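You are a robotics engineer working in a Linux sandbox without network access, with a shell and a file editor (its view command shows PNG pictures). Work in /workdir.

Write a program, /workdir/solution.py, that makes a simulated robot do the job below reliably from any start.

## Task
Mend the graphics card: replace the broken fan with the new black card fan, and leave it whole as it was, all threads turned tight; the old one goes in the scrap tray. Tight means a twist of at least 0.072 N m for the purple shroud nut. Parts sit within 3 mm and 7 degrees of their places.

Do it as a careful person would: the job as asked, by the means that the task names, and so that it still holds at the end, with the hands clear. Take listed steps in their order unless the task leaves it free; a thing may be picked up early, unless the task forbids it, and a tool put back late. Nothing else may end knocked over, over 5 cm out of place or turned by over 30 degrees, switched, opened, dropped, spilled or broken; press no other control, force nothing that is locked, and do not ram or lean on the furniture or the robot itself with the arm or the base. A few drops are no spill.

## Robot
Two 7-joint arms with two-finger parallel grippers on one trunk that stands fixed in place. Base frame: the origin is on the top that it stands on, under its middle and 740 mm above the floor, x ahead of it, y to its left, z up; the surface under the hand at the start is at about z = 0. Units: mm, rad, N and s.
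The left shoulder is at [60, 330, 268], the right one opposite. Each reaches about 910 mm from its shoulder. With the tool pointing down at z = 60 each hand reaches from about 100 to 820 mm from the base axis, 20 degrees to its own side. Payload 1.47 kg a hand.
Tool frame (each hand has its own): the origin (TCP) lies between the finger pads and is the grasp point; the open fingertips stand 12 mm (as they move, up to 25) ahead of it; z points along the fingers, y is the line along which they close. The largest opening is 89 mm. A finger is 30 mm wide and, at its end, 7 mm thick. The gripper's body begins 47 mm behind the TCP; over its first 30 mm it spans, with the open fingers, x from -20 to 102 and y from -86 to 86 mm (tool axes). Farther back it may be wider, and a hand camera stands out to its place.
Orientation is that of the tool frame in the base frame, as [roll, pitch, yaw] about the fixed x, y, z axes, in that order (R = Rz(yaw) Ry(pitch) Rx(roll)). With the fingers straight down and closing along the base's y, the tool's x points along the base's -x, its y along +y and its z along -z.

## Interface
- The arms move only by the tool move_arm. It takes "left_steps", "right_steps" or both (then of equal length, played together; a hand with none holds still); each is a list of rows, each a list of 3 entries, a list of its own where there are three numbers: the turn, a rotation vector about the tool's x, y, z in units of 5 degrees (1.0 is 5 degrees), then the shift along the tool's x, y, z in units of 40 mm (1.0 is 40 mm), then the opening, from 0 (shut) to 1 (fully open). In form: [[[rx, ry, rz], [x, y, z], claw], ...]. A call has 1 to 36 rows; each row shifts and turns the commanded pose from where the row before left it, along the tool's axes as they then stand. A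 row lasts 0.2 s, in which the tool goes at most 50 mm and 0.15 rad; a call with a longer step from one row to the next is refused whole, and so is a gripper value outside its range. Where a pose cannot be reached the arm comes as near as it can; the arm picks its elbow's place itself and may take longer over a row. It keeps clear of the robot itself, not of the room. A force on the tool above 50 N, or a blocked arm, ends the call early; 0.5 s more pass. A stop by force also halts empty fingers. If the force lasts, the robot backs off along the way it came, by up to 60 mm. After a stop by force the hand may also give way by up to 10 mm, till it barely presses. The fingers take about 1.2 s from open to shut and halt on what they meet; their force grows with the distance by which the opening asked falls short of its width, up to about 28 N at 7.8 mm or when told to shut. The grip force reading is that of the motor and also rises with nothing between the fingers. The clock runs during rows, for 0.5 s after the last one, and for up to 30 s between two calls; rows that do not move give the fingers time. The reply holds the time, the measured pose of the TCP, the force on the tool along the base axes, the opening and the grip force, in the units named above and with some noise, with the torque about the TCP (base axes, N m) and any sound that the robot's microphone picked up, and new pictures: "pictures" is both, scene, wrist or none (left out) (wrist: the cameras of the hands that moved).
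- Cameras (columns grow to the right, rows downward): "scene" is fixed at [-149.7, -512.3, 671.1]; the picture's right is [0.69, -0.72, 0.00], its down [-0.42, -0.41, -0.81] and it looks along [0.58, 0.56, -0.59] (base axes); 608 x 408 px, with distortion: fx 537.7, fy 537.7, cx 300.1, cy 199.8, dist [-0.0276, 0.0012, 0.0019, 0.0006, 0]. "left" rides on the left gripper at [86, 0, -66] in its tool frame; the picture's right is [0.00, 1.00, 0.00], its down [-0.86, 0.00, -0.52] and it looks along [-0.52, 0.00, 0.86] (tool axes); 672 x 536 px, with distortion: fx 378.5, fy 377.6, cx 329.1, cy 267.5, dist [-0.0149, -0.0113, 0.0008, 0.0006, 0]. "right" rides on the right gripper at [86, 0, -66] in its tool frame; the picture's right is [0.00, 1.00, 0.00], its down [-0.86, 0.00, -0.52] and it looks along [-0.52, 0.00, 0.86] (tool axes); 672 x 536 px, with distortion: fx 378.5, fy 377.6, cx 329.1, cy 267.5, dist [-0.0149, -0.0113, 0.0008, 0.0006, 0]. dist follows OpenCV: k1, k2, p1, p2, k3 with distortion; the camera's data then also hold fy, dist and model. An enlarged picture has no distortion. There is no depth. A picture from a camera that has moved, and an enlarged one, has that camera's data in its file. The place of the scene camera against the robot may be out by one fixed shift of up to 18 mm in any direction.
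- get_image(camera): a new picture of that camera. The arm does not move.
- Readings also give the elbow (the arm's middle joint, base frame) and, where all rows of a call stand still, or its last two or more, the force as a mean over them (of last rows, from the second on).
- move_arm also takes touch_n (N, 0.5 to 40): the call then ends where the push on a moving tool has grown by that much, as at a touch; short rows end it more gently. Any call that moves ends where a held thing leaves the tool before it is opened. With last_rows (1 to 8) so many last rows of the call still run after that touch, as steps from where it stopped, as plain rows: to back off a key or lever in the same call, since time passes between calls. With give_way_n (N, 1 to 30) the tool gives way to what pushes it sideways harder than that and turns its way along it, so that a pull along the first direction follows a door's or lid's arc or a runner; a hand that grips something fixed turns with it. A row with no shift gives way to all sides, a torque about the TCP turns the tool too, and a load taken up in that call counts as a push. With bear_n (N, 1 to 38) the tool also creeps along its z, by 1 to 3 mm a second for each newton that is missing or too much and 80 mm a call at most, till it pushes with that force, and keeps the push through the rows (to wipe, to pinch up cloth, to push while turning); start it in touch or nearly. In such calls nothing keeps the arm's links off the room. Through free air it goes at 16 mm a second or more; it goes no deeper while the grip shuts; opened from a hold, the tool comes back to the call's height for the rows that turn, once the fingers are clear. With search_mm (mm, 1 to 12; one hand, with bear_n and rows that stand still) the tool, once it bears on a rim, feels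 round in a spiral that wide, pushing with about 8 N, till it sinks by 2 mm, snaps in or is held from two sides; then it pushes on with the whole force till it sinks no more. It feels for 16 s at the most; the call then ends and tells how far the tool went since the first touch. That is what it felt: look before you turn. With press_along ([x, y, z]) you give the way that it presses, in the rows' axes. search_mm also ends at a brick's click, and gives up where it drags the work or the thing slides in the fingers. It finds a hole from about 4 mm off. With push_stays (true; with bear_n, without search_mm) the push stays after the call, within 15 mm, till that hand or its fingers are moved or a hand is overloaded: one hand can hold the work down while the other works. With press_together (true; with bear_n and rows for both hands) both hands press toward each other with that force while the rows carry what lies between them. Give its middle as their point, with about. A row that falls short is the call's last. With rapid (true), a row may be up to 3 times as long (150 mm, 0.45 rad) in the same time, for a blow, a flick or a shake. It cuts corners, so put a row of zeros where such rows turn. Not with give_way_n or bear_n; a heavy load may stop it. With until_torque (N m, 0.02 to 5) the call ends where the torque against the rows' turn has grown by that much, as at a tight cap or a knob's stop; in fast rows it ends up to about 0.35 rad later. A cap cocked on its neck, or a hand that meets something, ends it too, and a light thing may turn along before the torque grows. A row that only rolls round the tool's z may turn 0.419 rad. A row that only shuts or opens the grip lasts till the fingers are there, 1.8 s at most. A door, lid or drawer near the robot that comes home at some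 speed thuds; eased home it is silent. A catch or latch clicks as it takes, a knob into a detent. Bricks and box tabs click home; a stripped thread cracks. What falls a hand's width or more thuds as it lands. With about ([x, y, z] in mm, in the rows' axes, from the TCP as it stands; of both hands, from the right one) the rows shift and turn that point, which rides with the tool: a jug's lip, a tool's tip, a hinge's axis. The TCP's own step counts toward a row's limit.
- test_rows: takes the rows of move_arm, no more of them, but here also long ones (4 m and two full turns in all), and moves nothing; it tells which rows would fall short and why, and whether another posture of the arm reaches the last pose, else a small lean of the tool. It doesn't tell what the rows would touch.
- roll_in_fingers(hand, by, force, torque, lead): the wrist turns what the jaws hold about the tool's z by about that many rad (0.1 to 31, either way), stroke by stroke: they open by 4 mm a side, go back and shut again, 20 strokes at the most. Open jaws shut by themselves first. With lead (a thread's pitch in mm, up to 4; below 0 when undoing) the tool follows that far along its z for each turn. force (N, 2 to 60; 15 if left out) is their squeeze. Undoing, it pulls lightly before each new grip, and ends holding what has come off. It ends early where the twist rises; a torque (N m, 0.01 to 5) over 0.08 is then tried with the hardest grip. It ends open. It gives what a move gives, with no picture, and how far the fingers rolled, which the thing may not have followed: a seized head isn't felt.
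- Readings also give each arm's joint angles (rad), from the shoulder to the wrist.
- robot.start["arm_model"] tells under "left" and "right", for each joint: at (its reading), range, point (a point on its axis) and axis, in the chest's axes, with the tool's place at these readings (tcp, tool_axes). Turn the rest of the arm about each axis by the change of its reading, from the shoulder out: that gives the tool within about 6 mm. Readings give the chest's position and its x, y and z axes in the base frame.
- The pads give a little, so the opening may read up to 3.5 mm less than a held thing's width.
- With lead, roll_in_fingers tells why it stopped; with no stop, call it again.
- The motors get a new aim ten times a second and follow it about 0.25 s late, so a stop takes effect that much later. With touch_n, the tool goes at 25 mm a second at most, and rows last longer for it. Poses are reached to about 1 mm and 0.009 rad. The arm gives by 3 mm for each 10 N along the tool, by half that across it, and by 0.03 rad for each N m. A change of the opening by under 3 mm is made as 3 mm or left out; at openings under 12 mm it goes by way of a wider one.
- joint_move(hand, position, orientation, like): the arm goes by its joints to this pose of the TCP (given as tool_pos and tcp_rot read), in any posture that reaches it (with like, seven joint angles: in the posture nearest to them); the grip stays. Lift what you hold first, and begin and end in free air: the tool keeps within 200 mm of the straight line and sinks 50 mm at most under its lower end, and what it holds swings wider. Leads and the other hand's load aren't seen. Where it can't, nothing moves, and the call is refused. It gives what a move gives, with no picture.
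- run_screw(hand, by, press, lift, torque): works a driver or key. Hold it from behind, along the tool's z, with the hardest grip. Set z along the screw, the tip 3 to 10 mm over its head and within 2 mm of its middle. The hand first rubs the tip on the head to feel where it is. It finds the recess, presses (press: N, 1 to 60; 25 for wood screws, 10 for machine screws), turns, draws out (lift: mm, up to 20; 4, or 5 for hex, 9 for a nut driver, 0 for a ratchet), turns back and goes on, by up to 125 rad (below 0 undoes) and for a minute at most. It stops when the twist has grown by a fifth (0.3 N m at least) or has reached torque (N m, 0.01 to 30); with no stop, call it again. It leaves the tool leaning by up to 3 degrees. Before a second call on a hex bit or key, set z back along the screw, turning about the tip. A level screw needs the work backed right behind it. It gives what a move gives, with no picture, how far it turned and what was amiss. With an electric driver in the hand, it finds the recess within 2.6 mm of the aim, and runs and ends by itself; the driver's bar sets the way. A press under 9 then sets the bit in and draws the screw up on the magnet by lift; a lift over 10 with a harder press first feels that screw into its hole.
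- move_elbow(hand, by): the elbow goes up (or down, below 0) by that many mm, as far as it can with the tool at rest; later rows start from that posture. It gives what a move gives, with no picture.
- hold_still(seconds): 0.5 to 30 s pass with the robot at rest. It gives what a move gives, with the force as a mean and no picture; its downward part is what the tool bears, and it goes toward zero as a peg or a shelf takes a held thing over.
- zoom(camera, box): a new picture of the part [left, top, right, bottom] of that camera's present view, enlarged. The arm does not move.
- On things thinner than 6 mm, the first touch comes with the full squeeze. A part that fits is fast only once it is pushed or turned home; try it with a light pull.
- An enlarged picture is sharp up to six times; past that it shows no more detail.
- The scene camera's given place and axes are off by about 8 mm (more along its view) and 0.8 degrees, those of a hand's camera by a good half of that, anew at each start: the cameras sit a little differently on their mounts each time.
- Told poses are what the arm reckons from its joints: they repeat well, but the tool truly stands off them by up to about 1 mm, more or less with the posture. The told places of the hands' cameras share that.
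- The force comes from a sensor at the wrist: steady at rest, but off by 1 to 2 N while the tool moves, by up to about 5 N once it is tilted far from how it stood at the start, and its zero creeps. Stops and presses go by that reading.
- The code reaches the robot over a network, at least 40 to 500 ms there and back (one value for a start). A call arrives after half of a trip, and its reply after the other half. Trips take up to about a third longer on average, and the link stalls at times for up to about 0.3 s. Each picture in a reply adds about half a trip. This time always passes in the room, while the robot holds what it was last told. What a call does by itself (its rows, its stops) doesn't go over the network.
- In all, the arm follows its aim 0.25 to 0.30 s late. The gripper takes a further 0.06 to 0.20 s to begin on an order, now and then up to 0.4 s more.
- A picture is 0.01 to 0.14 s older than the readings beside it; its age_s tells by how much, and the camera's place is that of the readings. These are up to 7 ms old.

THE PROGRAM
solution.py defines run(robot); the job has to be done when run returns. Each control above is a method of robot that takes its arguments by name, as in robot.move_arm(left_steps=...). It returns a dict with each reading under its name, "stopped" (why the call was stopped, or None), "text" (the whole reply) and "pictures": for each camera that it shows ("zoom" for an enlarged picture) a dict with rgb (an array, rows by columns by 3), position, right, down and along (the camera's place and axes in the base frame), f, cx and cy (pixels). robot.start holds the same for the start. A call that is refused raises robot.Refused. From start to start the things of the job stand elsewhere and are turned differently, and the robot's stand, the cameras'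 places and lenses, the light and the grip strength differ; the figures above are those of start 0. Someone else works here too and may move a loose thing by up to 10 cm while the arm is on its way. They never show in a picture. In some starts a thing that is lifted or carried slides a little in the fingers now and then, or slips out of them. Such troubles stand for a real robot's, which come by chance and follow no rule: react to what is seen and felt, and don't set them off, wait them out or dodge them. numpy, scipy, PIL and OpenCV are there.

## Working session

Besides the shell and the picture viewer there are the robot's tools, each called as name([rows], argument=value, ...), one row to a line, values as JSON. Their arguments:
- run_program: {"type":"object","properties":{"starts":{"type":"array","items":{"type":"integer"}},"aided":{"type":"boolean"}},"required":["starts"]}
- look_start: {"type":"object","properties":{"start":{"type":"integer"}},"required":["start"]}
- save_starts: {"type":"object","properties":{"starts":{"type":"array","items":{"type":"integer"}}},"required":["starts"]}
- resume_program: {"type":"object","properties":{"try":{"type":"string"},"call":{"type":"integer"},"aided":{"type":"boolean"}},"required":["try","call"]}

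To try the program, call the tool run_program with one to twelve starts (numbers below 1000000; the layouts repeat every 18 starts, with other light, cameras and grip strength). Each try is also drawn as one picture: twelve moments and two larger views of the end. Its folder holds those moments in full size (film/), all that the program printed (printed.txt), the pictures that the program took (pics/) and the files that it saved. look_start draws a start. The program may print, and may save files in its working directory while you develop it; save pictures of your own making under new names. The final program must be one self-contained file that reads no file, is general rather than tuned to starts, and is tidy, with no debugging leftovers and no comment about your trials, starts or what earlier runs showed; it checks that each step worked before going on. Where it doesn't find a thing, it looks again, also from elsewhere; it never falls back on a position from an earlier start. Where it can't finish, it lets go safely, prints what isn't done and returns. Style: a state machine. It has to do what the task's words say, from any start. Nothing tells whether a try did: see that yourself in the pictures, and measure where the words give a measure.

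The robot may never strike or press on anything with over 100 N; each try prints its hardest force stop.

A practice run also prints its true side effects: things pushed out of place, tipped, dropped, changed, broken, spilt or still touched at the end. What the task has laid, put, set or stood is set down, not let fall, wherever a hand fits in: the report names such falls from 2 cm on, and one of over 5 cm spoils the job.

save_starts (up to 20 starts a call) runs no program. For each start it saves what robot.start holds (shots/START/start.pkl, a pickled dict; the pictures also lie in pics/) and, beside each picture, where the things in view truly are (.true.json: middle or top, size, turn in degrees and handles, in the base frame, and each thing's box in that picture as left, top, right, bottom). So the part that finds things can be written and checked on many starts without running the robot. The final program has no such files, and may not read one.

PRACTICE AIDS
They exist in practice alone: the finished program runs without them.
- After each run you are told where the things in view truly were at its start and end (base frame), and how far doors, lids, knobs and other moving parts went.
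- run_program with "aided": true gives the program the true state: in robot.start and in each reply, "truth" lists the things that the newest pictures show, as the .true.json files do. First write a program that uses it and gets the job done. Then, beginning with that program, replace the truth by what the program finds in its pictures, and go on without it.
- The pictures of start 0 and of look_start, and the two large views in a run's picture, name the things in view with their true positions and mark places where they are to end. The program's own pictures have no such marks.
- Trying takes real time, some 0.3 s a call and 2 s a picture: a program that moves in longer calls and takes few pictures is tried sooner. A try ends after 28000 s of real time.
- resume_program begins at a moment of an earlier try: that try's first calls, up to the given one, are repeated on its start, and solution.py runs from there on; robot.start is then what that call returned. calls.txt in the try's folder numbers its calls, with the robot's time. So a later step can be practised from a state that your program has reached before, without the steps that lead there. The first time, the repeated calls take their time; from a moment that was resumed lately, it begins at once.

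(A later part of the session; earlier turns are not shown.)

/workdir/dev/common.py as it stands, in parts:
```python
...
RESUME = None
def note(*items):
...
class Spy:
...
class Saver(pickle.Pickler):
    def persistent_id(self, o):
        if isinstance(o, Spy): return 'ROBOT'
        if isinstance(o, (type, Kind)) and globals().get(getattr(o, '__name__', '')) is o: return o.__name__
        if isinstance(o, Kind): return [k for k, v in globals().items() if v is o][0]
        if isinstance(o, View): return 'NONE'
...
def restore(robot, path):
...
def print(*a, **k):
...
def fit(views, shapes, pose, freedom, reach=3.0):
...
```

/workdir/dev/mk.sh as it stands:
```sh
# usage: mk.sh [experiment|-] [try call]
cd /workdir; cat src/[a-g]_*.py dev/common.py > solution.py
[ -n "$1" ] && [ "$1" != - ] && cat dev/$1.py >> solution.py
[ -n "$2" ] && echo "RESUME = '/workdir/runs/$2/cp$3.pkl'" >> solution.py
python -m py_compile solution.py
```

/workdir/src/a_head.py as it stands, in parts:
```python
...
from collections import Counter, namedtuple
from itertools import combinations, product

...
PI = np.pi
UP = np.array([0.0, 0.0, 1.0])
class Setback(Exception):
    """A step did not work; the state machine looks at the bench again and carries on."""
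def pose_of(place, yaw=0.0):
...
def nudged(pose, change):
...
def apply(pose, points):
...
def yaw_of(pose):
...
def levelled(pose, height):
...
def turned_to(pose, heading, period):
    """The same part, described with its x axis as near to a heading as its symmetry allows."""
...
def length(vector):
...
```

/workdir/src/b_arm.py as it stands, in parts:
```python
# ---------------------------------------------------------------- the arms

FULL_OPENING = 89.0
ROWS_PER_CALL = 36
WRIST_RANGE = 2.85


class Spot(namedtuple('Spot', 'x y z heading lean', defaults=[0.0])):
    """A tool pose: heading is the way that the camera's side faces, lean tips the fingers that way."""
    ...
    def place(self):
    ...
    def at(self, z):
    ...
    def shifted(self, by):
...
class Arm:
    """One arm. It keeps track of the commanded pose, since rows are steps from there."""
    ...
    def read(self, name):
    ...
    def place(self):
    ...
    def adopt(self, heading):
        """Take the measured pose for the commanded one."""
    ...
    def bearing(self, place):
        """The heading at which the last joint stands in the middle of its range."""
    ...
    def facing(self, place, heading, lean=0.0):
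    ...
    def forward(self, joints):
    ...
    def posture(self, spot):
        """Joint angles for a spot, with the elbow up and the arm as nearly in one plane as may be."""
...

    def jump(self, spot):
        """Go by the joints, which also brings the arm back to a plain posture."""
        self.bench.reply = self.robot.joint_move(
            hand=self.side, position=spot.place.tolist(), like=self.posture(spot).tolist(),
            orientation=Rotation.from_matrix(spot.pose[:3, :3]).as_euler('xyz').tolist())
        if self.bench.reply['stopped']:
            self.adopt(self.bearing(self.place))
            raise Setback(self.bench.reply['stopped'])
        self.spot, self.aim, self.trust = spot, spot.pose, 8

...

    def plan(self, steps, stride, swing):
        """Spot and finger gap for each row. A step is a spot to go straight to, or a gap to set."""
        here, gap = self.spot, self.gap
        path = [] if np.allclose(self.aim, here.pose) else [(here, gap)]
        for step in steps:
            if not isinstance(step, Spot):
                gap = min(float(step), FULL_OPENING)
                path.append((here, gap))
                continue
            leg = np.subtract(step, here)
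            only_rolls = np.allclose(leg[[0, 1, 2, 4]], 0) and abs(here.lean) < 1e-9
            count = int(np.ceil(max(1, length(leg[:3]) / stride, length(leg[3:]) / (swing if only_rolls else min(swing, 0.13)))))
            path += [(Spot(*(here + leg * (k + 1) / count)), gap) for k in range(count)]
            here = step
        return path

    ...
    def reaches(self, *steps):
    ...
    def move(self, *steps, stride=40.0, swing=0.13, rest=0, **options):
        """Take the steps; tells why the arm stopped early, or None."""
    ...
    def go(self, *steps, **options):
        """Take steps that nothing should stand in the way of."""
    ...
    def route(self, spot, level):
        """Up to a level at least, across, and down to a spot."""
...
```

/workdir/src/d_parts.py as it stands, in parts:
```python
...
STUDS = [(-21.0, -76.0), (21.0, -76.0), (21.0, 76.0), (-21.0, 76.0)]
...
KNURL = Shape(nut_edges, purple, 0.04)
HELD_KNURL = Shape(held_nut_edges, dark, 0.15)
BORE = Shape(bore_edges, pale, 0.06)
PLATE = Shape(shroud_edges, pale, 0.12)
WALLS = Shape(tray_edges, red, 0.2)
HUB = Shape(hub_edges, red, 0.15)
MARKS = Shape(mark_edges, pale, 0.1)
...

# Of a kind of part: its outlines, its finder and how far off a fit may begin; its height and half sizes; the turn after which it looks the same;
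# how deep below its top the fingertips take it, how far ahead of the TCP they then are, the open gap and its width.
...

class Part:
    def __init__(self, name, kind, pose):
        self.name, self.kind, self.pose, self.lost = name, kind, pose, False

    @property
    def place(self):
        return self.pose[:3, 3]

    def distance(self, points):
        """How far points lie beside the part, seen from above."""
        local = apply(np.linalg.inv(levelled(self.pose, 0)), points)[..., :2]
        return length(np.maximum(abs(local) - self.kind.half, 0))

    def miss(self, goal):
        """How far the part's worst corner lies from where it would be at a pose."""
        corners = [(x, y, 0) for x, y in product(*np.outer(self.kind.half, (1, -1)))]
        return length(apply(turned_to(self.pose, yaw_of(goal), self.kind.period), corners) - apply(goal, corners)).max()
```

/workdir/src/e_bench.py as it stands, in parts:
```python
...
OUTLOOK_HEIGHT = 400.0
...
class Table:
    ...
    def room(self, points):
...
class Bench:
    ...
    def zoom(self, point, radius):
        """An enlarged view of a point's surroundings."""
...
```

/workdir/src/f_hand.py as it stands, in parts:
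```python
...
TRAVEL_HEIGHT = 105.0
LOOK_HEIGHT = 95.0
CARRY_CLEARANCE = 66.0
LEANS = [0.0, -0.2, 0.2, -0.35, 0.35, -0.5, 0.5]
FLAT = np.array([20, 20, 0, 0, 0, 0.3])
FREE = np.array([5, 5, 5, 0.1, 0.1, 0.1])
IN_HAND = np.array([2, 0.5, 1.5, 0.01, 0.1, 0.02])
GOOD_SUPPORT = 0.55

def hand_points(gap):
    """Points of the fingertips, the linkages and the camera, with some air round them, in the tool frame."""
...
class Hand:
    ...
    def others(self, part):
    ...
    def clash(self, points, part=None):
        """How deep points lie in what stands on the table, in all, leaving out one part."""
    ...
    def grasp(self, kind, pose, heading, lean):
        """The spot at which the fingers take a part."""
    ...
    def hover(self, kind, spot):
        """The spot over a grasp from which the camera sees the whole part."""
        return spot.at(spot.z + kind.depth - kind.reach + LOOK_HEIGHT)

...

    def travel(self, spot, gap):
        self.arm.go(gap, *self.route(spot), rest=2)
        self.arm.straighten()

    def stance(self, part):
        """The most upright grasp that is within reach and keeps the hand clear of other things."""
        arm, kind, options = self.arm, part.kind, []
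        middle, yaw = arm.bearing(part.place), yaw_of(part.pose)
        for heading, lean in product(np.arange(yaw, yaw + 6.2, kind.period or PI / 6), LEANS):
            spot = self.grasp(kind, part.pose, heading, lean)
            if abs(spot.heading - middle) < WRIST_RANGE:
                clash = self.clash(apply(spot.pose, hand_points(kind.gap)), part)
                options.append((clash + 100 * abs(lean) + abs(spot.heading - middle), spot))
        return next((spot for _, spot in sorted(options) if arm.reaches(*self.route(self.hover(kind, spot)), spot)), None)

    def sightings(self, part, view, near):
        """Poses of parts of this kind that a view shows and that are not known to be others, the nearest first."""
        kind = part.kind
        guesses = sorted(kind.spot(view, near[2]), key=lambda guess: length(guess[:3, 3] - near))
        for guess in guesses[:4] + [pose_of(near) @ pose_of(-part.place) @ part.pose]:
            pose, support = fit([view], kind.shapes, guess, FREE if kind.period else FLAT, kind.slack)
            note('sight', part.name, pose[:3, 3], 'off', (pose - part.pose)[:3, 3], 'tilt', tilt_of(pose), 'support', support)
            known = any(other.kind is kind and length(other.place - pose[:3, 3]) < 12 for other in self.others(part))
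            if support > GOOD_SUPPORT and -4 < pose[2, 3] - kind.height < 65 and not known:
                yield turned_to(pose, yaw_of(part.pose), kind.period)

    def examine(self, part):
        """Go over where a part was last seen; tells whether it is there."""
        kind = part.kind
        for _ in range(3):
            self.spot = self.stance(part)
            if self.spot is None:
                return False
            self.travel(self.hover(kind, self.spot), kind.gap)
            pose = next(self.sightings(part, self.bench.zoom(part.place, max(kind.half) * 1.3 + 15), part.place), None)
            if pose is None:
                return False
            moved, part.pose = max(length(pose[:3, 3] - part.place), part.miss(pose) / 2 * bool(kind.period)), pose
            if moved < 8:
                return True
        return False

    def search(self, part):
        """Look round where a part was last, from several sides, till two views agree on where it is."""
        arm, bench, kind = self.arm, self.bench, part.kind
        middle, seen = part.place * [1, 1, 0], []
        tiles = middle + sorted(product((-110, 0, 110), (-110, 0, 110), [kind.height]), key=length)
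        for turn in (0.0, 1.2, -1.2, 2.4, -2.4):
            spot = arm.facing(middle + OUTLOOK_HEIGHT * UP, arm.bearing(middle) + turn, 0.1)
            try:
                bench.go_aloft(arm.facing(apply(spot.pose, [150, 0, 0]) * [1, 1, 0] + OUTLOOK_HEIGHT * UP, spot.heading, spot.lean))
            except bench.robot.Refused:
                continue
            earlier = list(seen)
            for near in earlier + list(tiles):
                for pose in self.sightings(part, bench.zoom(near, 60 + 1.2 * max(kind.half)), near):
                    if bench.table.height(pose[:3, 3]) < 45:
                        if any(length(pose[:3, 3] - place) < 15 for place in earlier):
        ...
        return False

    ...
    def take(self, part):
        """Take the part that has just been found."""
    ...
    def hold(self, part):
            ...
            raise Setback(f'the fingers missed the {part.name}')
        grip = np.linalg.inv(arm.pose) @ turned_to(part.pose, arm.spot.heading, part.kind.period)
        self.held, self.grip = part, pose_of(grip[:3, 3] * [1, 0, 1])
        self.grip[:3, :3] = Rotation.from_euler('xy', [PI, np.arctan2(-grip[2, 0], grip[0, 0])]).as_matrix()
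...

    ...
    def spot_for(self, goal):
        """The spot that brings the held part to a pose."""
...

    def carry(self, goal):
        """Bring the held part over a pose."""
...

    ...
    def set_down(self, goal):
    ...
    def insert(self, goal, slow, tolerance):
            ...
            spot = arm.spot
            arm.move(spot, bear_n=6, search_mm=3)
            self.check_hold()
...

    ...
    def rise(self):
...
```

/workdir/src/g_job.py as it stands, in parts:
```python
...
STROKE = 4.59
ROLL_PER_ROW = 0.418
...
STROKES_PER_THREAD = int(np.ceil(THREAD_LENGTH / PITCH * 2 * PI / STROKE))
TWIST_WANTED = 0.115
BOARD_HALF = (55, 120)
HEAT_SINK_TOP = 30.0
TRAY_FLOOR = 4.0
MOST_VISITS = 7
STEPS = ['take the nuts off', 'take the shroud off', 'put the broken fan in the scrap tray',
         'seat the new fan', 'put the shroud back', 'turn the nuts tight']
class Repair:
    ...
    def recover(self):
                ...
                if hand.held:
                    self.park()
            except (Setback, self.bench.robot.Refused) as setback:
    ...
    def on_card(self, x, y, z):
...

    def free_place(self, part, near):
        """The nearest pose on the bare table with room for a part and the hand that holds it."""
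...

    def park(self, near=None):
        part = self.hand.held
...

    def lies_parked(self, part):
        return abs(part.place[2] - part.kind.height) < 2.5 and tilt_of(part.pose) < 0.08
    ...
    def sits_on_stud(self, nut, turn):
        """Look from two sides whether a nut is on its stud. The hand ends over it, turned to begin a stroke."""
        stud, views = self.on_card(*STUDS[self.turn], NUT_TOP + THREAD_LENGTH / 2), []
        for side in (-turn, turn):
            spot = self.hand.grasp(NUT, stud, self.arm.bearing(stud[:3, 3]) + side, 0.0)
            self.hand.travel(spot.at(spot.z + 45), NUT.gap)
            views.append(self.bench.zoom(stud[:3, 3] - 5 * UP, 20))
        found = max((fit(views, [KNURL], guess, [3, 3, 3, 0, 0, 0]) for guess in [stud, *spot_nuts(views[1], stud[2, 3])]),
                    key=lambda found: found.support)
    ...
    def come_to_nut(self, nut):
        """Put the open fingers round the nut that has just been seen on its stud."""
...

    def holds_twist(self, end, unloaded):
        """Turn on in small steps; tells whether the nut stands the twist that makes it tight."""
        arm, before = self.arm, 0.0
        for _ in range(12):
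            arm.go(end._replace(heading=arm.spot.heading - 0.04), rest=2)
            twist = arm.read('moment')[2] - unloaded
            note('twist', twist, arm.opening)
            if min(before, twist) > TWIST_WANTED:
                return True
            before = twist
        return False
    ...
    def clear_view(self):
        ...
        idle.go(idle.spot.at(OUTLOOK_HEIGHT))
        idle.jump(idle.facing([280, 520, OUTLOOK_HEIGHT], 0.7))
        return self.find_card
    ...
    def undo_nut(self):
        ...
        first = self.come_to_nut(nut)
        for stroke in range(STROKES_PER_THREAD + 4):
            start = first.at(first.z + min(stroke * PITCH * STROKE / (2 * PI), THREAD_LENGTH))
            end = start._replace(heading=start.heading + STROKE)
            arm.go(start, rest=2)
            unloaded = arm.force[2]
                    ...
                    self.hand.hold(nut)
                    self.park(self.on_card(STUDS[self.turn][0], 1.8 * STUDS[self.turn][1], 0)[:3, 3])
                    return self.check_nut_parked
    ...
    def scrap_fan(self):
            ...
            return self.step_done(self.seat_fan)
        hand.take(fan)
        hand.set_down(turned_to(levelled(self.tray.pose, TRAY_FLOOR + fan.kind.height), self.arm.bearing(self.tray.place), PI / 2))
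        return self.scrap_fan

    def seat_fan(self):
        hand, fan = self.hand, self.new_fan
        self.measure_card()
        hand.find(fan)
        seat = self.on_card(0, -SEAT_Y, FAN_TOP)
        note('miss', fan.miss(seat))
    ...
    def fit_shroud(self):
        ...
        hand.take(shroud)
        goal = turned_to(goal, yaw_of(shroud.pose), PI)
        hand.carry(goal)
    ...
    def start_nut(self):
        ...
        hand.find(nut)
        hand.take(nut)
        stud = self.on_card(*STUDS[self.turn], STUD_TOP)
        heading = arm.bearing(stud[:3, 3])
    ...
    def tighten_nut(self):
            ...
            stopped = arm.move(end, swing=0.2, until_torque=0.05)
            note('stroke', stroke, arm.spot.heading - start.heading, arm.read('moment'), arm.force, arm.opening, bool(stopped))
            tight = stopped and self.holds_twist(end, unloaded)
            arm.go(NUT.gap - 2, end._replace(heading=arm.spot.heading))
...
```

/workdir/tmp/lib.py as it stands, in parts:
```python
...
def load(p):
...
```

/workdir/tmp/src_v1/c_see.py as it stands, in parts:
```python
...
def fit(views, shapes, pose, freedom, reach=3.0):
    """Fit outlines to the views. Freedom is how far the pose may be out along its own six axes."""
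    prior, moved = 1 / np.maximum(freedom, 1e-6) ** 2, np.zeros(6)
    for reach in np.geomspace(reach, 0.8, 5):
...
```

resume_program(try="022_start57", call=235)

```text
start 57: the program ran to its end; ended at 595 s after 187 calls; force stops 0; side effects: none; picture: runs/024_start57/film.png
truly, at the start (base frame, mm): black card fan middle [180.0, -14.0, 36.0], turned -90.0 degrees; black card fan middle [293.0, 58.0, 6.0], turned -49.0 degrees; white fan shroud middle [180.0, -50.0, 45.0], turned -90.0 degrees; purple shroud nut middle [159.0, 26.0, 52.0], turned -90.0 degrees; purple shroud nut middle [201.0, 26.0, 52.0], turned -90.0 degrees; purple shroud nut middle [159.0, -126.0, 52.0], turned -90.0 degrees; purple shroud nut middle [201.0, -126.0, 52.0], turned -90.0 degrees; broken fan middle [180.0, -86.0, 36.0], turned -90.0 degrees; scrap tray top [165.0, 180.0, 4.0], turned -90.0 degrees; graphics card leaflet middle [450.0, 9.0, 133.0], turned -88.0 degrees; scrap tray middle [165.0, 180.0, 12.0], turned -90.0 degrees; twin fan card middle [180.0, -50.0, 34.0], turned -90.0 degrees; blue controller card middle [240.0, 413.0, 36.0], turned -90.0 degrees
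truly, at the end (base frame, mm): black card fan middle [180.0, -14.0, 36.0], turned -90.0 degrees; black card fan middle [293.0, 58.0, 6.0], turned -49.0 degrees; white fan shroud middle [-56.0, -151.0, 10.0], turned -90.0 degrees; purple shroud nut middle [91.0, 85.0, 7.0], turned -2.0 degrees; purple shroud nut middle [255.0, 115.0, 7.0], turned 2.0 degrees; purple shroud nut middle [235.0, -209.0, 7.0], turned -33.0 degrees; purple shroud nut middle [270.0, -185.0, 7.0], turned -33.0 degrees; broken fan middle [180.0, -86.0, 36.0], turned -90.0 degrees; scrap tray top [165.0, 180.0, 4.0], turned -90.0 degrees; twin fan card middle [180.0, -50.0, 34.0], turned -90.0 degrees; scrap tray middle [165.0, 180.0, 12.0], turned -90.0 degrees; graphics card leaflet middle [450.0, 9.0, 133.0], turned -88.0 degrees; yellow backup module middle [130.0, 395.0, 20.0], turned -90.0 degrees; blue controller card middle [240.0, 413.0, 36.0], turned -90.0 degrees
[54.0, -342.1, 564.8] [1.154, -0.222, 0.017, 2.581, 0.002, 0.782, -1.983] [ 1.17 -0.22 -0.    2.58  0.    0.78 -1.98]
0.7 ['------+-+--+', '------------', '+++++++-+-++'] [-33.0, 252.0, 539.9]
0.3 ['++++-++-+--+', '++-+-+--+--+', '+-+++-+-+-++'] [92.1, 339.2, 564.3]
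1.3 ['+-+++-+-+-++', '------------', '+++++++-+-++'] [57.9, 333.1, 566.0]
1.75 ['+++++++-+-++', '------+-+--+', '++++++++++++'] [57.0, 332.1, 565.9]
2.15 ['+++++++++-++', '---+-++-+--+', '++++++++++++'] [57.0, 330.0, 566.0]
```

```bash
cd /workdir && cat > dev/e_strip.py <<'E'
def run(robot):
    repair, state = restore(Spy(robot), RESUME); arm, hand = repair.arm, repair.hand
    for turn in (3, 2):
        repair.turn = turn; nut = repair.nuts[turn]
        repair.sits_on_stud(nut, STROKE / 2)
        home = repair.come_to_nut(nut)
        arm.go(0, rest=1)
        out = []
        for k in range(40):
            arm.go(home._replace(heading=arm.spot.heading - 0.04), rest=2 if turn == 3 else 5)
            out.append('%d' % round(100 * arm.read('moment')[2]))
        print(' '.join(out), arm.opening, arm.read('gripper_force'))
        arm.go(24, rest=1)
        if turn == 3: hand.rise()
    for torque in (0.25, 0.4, 0.8):
        r = robot.roll_in_fingers(hand='right', by=3, force=60, torque=torque, lead=0.7)
        print([l[:150] for l in r['text'].split('\n') if not l.startswith(('left', 'right', 'chest', 'clock'))])
E
sh dev/mk.sh e_strip 022_start0 647
```

```text
(no output)
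```

resume_program(try="022_start0", call=647)

```text
start 0: the program ran to its end; ended at 1997 s after 100 calls; force stops 0; side effects: none; picture: runs/025_start0/film.png
truly, at the start (base frame, mm): black card fan middle [330.0, -64.0, 36.0], turned -90.0 degrees; black card fan middle [430.0, -196.0, 6.0], turned 92.0 degrees; white fan shroud middle [330.0, -100.0, 45.0], turned -90.0 degrees; purple shroud nut middle [309.0, -24.0, 52.0], turned -90.0 degrees; purple shroud nut middle [351.0, -24.0, 52.0], turned -90.0 degrees; purple shroud nut middle [309.0, -176.0, 52.0], turned -90.0 degrees; purple shroud nut middle [351.0, -176.0, 52.0], turned -90.0 degrees; broken fan middle [330.0, -136.0, 36.0], turned -90.0 degrees; scrap tray top [315.0, 130.0, 4.0], turned -90.0 degrees; scrap tray middle [315.0, 130.0, 12.0], turned -90.0 degrees; twin fan card middle [330.0, -100.0, 34.0], turned -90.0 degrees; graphics card leaflet middle [610.0, -208.0, 133.0], turned -95.0 degrees; blue controller card middle [390.0, 363.0, 36.0], turned -90.0 degrees; yellow backup module middle [280.0, 345.0, 20.0], turned -90.0 degrees
truly, at the end (base frame, mm): black card fan middle [330.0, -64.0, 36.0], turned -90.0 degrees; black card fan middle [330.0, -136.0, 36.0], turned 90.0 degrees; white fan shroud middle [329.0, -100.0, 45.0], turned -90.0 degrees; purple shroud nut middle [309.0, -24.0, 52.0], turned -52.0 degrees; purple shroud nut middle [351.0, -24.0, 52.0], turned -54.0 degrees; purple shroud nut middle [309.0, -176.0, 52.0], turned -34.0 degrees; purple shroud nut middle [351.0, -176.0, 52.0], turned -32.0 degrees; broken fan middle [317.0, 130.0, 10.0], turned -90.0 degrees; scrap tray top [315.0, 130.0, 4.0], turned -90.0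 degrees; twin fan card middle [330.0, -100.0, 34.0], turned -90.0 degrees; scrap tray middle [315.0, 130.0, 12.0], turned -90.0 degrees; graphics card leaflet middle [610.0, -208.0, 133.0], turned -95.0 degrees; yellow backup module middle [280.0, 345.0, 20.0], turned -90.0 degrees; white air filter middle [365.0, 460.0, 35.0], turned -90.0 degrees; black cage fan middle [290.0, 490.0, 22.0], turned -90.0 degrees; black cage fan middle [235.0, 490.0, 22.0], turned -90.0 degrees
3 -2 8 12 13 13 16 16 21 17 18 19 20 17 19 27 17 17 18 16 15 12 15 9 11 9 2 6 2 4 4 9 15 22 19 16 16 14 21 14 16.0 27.3
3 7 8 11 11 12 14 13 16 16 15 16 14 17 15 12 14 11 11 11 11 7 9 10 6 2 -1 -2 6 8 6 18 19 17 8 12 19 13 11 11 16.0 28.1
['fingers rolled: 0.384', 'strokes: 2', 'stopped: the twist at the wrist rose to the torque asked for']
['fingers rolled: 3.002', 'strokes: 3']
['fingers rolled: 3.002', 'strokes: 3']
```

```bash
cd /workdir && cat > tmp/t13.py <<'E'
exec(open('tmp/lib.py').read())
import time
class R: start=pickle.load(open('shots/1/start.pkl','rb'))
class B: robot=R; reply=R.start
arm=Arm(B,'right')
t=time.time()
for z in (25,105):
  for lean in (0,-.2,-.35,-.5):
    row=[]
    for r in (130,160,190,220,250,280):
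        s=Spot(60+r,-330,z,0,lean); q=arm.posture(s); p,piv,_=arm.forward(q)
        row.append('%4.0f/%.2f/%.0f'%(piv[3,0]-60,q[3],length(p[:3,3]-s.place)))
    print(z,lean,*row)
print((time.time()-t)/48, arm.limits.T)
s=Spot(360,-330,100,0); print(arm.forward(arm.posture(s))[1])
E
python tmp/t13.py
```

```text
25 0 -286/3.16/150 -233/3.16/127 -109/3.16/44  -56/3.13/0  -19/3.02/0   12/2.92/0
25 -0.2 -157/3.16/61  -90/3.16/0  -47/3.05/0  -12/2.95/0   17/2.85/0   44/2.75/0
25 -0.35  -78/3.13/0  -38/3.02/0   -5/2.92/0   24/2.82/0   50/2.72/0   73/2.62/0
25 -0.5  -20/3.00/0   10/2.90/0   37/2.80/0   62/2.69/0   84/2.59/0  105/2.48/0
105 0 -296/3.16/58 -264/3.16/29 -215/3.13/0 -167/3.05/0 -123/2.96/0  -83/2.87/0
105 -0.2 -235/3.14/0 -189/3.06/0 -145/2.97/0 -104/2.88/0  -67/2.79/0  -33/2.69/0
105 -0.35 -177/3.03/0 -133/2.95/0  -93/2.86/0  -57/2.76/0  -24/2.67/0    7/2.57/0
105 -0.5 -118/2.93/0  -79/2.84/0  -44/2.74/0  -12/2.64/0   18/2.54/0   46/2.44/0
0.012246052424112955 [[-3.05 -2.02 -3.05 -0.05 -3.05 -1.66 -3.05]
 [ 3.05  2.06  3.05  3.16  3.05  3.11  3.05]]
[[  60.23 -329.88  268.2 ]
 [  60.23 -329.88  268.2 ]
 [ -43.42 -329.85  542.29]
 [   5.66 -329.94  560.85]
 [ 283.99 -329.92  346.75]
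 [ 283.99 -329.92  346.75]
 [ 359.99 -329.92  249.8 ]]
```

```bash
cd /workdir && cat > tmp/ed.py <<'E'
def sub(f,a,b):
    f='/workdir/'+f; s=open(f).read(); assert s.count(a)==1,(f,a,s.count(a)); open(f,'w').write(s.replace(a,b))
def between(f,a,b,new):
    f='/workdir/'+f; s=open(f).read(); assert s.count(a)==1,(f,a,s.count(a)); i=s.index(a); j=s.index(b,i+len(a)); open(f,'w').write(s[:i]+new+s[j:])
A,B,C,D,E,F,G=['src/'+n+'.py' for n in 'a_head b_arm c_see d_parts e_bench f_hand g_job'.split()]
E
python - <<'X'
exec(open('/workdir/tmp/ed.py').read())
between(B,"    def jump(self, spot):","    def plan(",'''    def cramp(self, spot):
        """How much too near to the base a spot brings the wrist, which would throw the elbow far back."""
        return max(0.0, ROOMY_RADIUS - length(apply(spot.pose, -WRIST_BEHIND * UP)[:2] - self.base))

    def jump(self, spot, like=None):
        """Go by the joints, into a plain posture unless another is given."""
        like = self.posture(spot) if like is None else like
        self.bench.reply = self.robot.joint_move(
            hand=self.side, position=spot.place.tolist(), like=like.tolist(),
            orientation=Rotation.from_matrix(spot.pose[:3, :3]).as_euler('xyz').tolist())
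        if self.bench.reply['stopped']:
            self.adopt(self.bearing(self.place))
            raise Setback(self.bench.reply['stopped'])
        self.spot, self.aim, self.trust = spot, spot.pose, 8

    def straighten(self):
        """Bring the elbow back up if it has swung to a side, in steps that leave the tool in its place."""
        joints, plain = np.array(self.read('joint angles')), self.posture(self.spot)
        swing = abs(plain - joints)[:3].max()
        if swing > 0.3:
            with suppress(self.robot.Refused):
                for like in np.linspace(joints, plain, int(swing / 0.45) + 2)[1:]:
                    self.jump(self.spot, like)
            note('elbow', swing, self.read('elbow'), self.place - self.spot.place)
            self.go(self.spot, rest=1)

''')
sub(B,"WRIST_RANGE = 2.85\n","WRIST_RANGE = 2.85\nWRIST_BEHIND = 250.0\nROOMY_RADIUS = 255.0\n")
sub(A,"from itertools","from contextlib import suppress\nfrom itertools")

between(D,"# Of a kind of part:","class Part:",'''@dataclass(frozen=True, eq=False)
class Kind:
    half: tuple                 # half its sizes, seen from above
    height: float = 0.0
    period: float = 0.0         # the turn after which it looks the same; 0 if round
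    spot: object = None         # finds it roughly in a view
    shapes: tuple = ()
    held_shapes: tuple = ()     # what shows of it between the fingers
    slack: float = 0.0          # how far off a fit of the shapes may begin
    freedom: tuple = (5, 5, 5, 0.1, 0.1, 0.1)
    look: float = 95.0          # how far over its top the TCP is to see all of it
    depth: float = 0.0          # how far under its top the fingertips take it
    reach: float = 0.0          # how far ahead of the TCP they then are
    width: float = 0.0
    gap: float = FULL_OPENING


NUT = Kind((8, 8), 13.5, 0.0, spot_nuts, (KNURL,), (HELD_KNURL, BORE), 3.0, (20, 20, 0, 0, 0, 0),
           depth=10.8, reach=25.3, width=15.7, gap=26.0)
SHROUD = Kind((29, 84), 10.0, PI, spot_shrouds, (PLATE,), (PLATE,), 7.0, depth=-1.7, reach=25.3, width=12.0, gap=34.0)
BLACK_FAN = Kind((25, 25), 12.0, PI / 2, spot_black_fans, (MARKS, HUB), (MARKS, HUB), 1.2,
                 depth=8.5, reach=23.0, width=50.1, gap=64.0)
BROKEN_FAN = replace(BLACK_FAN, spot=spot_broken_fans, shapes=(MARKS,), held_shapes=(MARKS,))
TRAY = Kind((55, 60), 24.0, PI, spot_trays, (WALLS,), (), 8.0, (20, 20, 0, 0, 0, 0.3), look=190.0, depth=-190.0)
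STANDOFF = Kind((4, 4))


''')
sub(A,"from itertools","from dataclasses import dataclass, replace\nfrom itertools")
sub(C,"1 / np.maximum(freedom, 1e-6) ** 2","1 / np.maximum(freedom, 1e-6) ** 2")
between(F,"LOOK_HEIGHT = 95.0","GOOD_SUPPORT",'''CARRY_CLEARANCE = 66.0
LEANS = [0.0, -0.2, 0.2, -0.35, 0.35, -0.5, 0.5]
IN_HAND = (2, 0.5, 1.5, 0.01, 0.1, 0.02)
''')
sub(F,"kind.reach + LOOK_HEIGHT)","kind.reach + kind.look)")
between(F,"    def travel(self","    def stance(",'''    def travel(self, spot, gap):
        """Go to a spot with an empty hand, in legs short enough for the elbow not to stray."""
        arm = self.arm
        level = max(step.z for step in self.route(spot))
        way = np.subtract(spot, arm.spot)
        for stop in np.linspace(arm.spot, spot, int(max(length(way[:2]) / 200, abs(way[3]) / 2.4)) + 2)[1:-1]:
            arm.go(gap, *arm.route(Spot(*stop).at(level), level))
            arm.straighten()
        arm.go(gap, *arm.route(spot, level), rest=2)
        arm.straighten()

''')
sub(F,"clash + 100 * abs(lean) + abs(spot.heading - middle)","clash + arm.cramp(spot) + 100 * abs(lean) + abs(spot.heading - middle)")
sub(F,"""    def sightings(self, part, view, near):
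        \"\"\"Poses of parts of this kind that a view shows and that are not known to be others, the nearest first.\"\"\"
        kind = part.kind
        guesses = sorted(kind.spot(view, near[2]), key=lambda guess: length(guess[:3, 3] - near))
        for guess in guesses[:4] + [pose_of(near) @ pose_of(-part.place) @ part.pose]:
            pose, support = fit([view], kind.shapes, guess, FREE if kind.period else FLAT, kind.slack)
""","""    def sightings(self, part, near, radius, guesses=()):
        \"\"\"Poses of parts of this kind round a place that are not known to be others, the nearest first.\"\"\"
        kind, view = part.kind, self.bench.zoom(near, radius)
        spotted = sorted(kind.spot(view, near[2]), key=lambda guess: length(guess[:3, 3] - near))
        for guess in [*spotted[:4], *guesses]:
            pose, support = fit([view], kind.shapes, guess, kind.freedom, kind.slack)
""")
sub(F,"self.sightings(part, self.bench.zoom(part.place, max(kind.half) * 1.3 + 15), part.place)","self.sightings(part, part.place, max(kind.half) * 1.3 + 15, [part.pose])")
sub(F,"self.sightings(part, bench.zoom(near, 60 + 1.2 * max(kind.half)), near)","self.sightings(part, near, 60 + 1.2 * max(kind.half))")
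sub(F,"            arm.move(spot, bear_n=6, search_mm=3)","            arm.move(spot, bear_n=6, search_mm=3, press_along=(-UP @ spot.pose[:3, :3]).tolist())")
sub(F,"""    def carry(self, goal):""","""    def can_put(self, goal):
        spot = self.spot_for(goal)
        within_range = abs(spot.heading - self.arm.bearing(spot)) < WRIST_RANGE
        return within_range and self.arm.reaches(*self.route(spot.at(spot.z + CARRY_CLEARANCE)), spot)

    def carry(self, goal):""")

sub(G,"idle.jump(idle.facing([280, 520, OUTLOOK_HEIGHT], 0.7))","idle.jump(idle.facing(*IDLE_SPOT))")
sub(G,"MOST_VISITS = 7\n","IDLE_SPOT = ([-95.0, 720.0, OUTLOOK_HEIGHT], 1.95)\nMOST_VISITS = 10\n")
sub(G,"TWIST_WANTED = 0.115\n","TWIST_WANTED, TWIST_ENOUGH = 0.13, 0.1\n")
between(G,"    def free_place(","    def park(",'''    def free_place(self, part):
        """A pose nearby on the bare table, well within reach, with room for a part and the hand that holds it."""
        arm, hand, table, kind = self.arm, self.hand, self.bench.table, part.kind
        cells, options = table.cells.reshape(-1, 3), []
        cells = cells[abs(length(cells[:, :2] - arm.base) - 440) < 180]
        for yaw in yaw_of(self.card) + np.array([0, PI / 2] if kind is SHROUD else [0]):
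            points = cells[:, None] + apply(pose_of([0, 0, 0], yaw), np.outer(np.linspace(-1, 1, 7), [0, kind.half[1] - kind.half[0], 0]))
            rooms = np.min([table.room(points), *(other.distance(points) for other in hand.others(part))], 0).min(1) - kind.half[0]
            costs = (length(cells - part.place) + 4 * np.maximum(45 - rooms, 0) + 2 * np.maximum(280 - cells[:, 0], 0)
                     + 2 * np.maximum(330 - length(cells[:, :2] - self.bench.idle.base), 0))
            options += [(cost, *cell, yaw) for cost, cell in zip(costs[rooms > 22], cells[rooms > 22])]
        for _, x, y, _, yaw in sorted(options)[:400]:
            goal = turned_to(pose_of([x, y, kind.height], yaw), arm.bearing([x, y]), kind.period)
            if hand.clash(apply(hand.spot_for(goal).pose, hand_points(kind.gap))) < 1 and hand.can_put(goal):
                return goal
        raise Setback('there is no room on the table')

''')
between(G,"    def park(","    def lies_parked(",'''    def park(self):
        goal = self.free_place(self.hand.held)
        note('park', self.hand.held.name, goal[:3, 3])
        self.hand.set_down(goal)

    def take_upright(self, part):
        """Take a part that has just been found. If the hand has to lean for it, only move it to an easier place."""
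        self.hand.take(part)
        if self.arm.spot.lean:
            self.park()
        return self.hand.held is not None

''')
sub(G,"self.park(self.on_card(STUDS[self.turn][0], 1.8 * STUDS[self.turn][1], 0)[:3, 3])","self.park()")
sub(G,"""        for side in (-turn, turn):
            spot = self.hand.grasp(NUT, stud, self.arm.bearing(stud[:3, 3]) + side, 0.0)
            self.hand.travel(spot.at(spot.z + 45), NUT.gap)
            views.append(self.bench.zoom(stud[:3, 3] - 5 * UP, 20))
""","""        spot = self.hand.grasp(NUT, stud, self.arm.bearing(stud[:3, 3]), 0.0).shifted(45 * UP)
        self.hand.travel(spot, NUT.gap)
        views.append(self.bench.zoom(stud[:3, 3] - 5 * UP, 20))
        self.arm.go(spot._replace(heading=spot.heading + turn), swing=ROLL_PER_ROW, rest=2)
        views.append(self.bench.zoom(stud[:3, 3] - 5 * UP, 20))
""")
between(G,"    def holds_twist(","    # -------",'''    def holds_twist(self, end, unloaded):
        """Turn on in small steps, at most till the fingers slip; tells whether the nut is tight."""
        arm, twists = self.arm, [0.0] * 4
        while len(twists) < 30 and np.mean(twists[-4:]) < TWIST_WANTED:
            arm.go(end._replace(heading=arm.spot.heading - 0.05), rest=2)
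            twists.append(arm.read('moment')[2] - unloaded)
        note('twist', unloaded, np.array(twists[4:]), arm.opening)
        return np.convolve(twists, np.ones(4) / 4).max() > TWIST_ENOUGH

''')
sub(G,"""        hand.take(fan)
        hand.set_down(turned_to(levelled(self.tray.pose, TRAY_FLOOR + fan.kind.height), self.arm.bearing(self.tray.place), PI / 2))
        return self.scrap_fan
""","""        hand.take(fan)
        middle = turned_to(levelled(self.tray.pose, TRAY_FLOOR + fan.kind.height), self.arm.bearing(self.tray.place), PI / 2)
        for tilt, turn in product((0, 0.2, -0.2, 0.35, -0.35), (0, PI / 2, -PI / 2, PI)):
            goal = nudged(nudged(middle, [0, 0, fan.kind.half[0] * abs(tilt), 0, 0, turn]), [0, 0, 0, 0, tilt, 0])
            if hand.can_put(goal):
                hand.set_down(goal)
                return self.scrap_fan
        raise Setback('the scrap tray is out of reach')
""")
sub(G,"""        hand.take(fan)
        if self.arm.spot.lean:
            self.park()
            return self.seat_fan
""","""        if not self.take_upright(fan):
            return self.seat_fan
""")
sub(G,"""        hand.take(nut)
        stud =""","""        if not self.take_upright(nut):
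            return self.start_nut
        stud =""")
sub(G,"""        for stroke in range(STROKES_PER_THREAD + 4):
            arm.go(start, swing=ROLL_PER_ROW, rest=2)
            unloaded = arm.read('moment')[2]
""","""        unloaded = []
        for stroke in range(STROKES_PER_THREAD + 4):
            arm.go(start, swing=ROLL_PER_ROW, rest=2)
            unloaded.append(arm.read('moment')[2])
""")
sub(G,"self.holds_twist(end, unloaded)","self.holds_twist(end, np.mean(unloaded))")
sub(G,"""            note('stroke', stroke, arm.spot.heading - start.heading, arm.read('moment'), arm.force, arm.opening, bool(stopped))
""","""            stopped and note('stroke', stroke, arm.spot.heading - start.heading, arm.read('moment'), arm.force, arm.opening)
""")
X
sed -i "s/if isinstance(o, (type, Kind)) and globals/if isinstance(o, type) and globals/" dev/common.py; sh dev/mk.sh; python -c "import solution"; rm -f log.txt trace.txt
```

```text
(no output)
```

```bash
cd /workdir && python - <<'X'
exec(open('/workdir/tmp/ed.py').read())
sub(D,"""        self.name, self.kind, self.pose, self.lost = name, kind, pose, False
""","""        self.name, self.kind, self.pose, self.lost = name, kind, pose, False
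        self.turned = 0.0

    def face(self, heading):
        \"\"\"Describe the part with its x axis toward a heading, and keep count of how far that is from its own.\"\"\"
        before, self.pose = self.pose, turned_to(self.pose, heading, self.kind.period)
        self.turned += yaw_of(np.linalg.inv(before) @ self.pose)
""")
sub(F,"""        grip = np.linalg.inv(arm.pose) @ turned_to(part.pose, arm.spot.heading, part.kind.period)
""","""        part.face(arm.spot.heading)
        grip = np.linalg.inv(arm.pose) @ part.pose
""")
sub(G,"goal = turned_to(goal, yaw_of(shroud.pose), PI)","goal = nudged(goal, [0, 0, 0, 0, 0, shroud.turned])")
X
sh dev/mk.sh
cat > tmp/stat.py <<'E'
import sys,re,glob,os,numpy as np
for d in sorted(glob.glob(f'/workdir/runs/{sys.argv[1]}_start*'),key=lambda d:int(d.split('start')[1])):
    log=open(d+'/log.txt').read(); L=[l for l in open(d+'/trace.txt')]
    E=np.array([[int(l.split()[0])]+eval(re.findall(r'\[[^]]*\]',l)[2]) for l in L]); E=E[E[:,0]>3]
    m=re.search(r'card \[(\S+) (\S+) \S+\] \S+ tray',log); cy=float(m[2]) if m else 0
    k=E[:,2].argmin(); s=int(d.split('start')[1])
    def mn(p): 
        v=[float(x) for x in re.findall(p,log)]; return '%.2f'%min(v) if v else '-'
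    def mx(p): 
        v=[float(x) for x in re.findall(p,log)]; return '%.2f'%max(v) if v else '-'
    print(s,'L%d'%(s%18),'wall %.0f@%d'%(E[k,2]-cy+520,E[k,0]),'minz %.0f'%E[:,3].min(),'scat',mx(r'scatter (\S+)'),'tug',mn(r'tug \d+ (\S+)'),'stud',mn(r'on stud .* support (\S+)'),'card',mn(r'card .* support (\S+)'),'hand',mn(r'slid .* support (\S+)'),'felt',log.count(' felt '),'miss',*[x[:3] for x in re.findall(r'miss (\d\.\d+)',log)],'!!',log.count('!!')-1)
E
```

```text
(no output)
```

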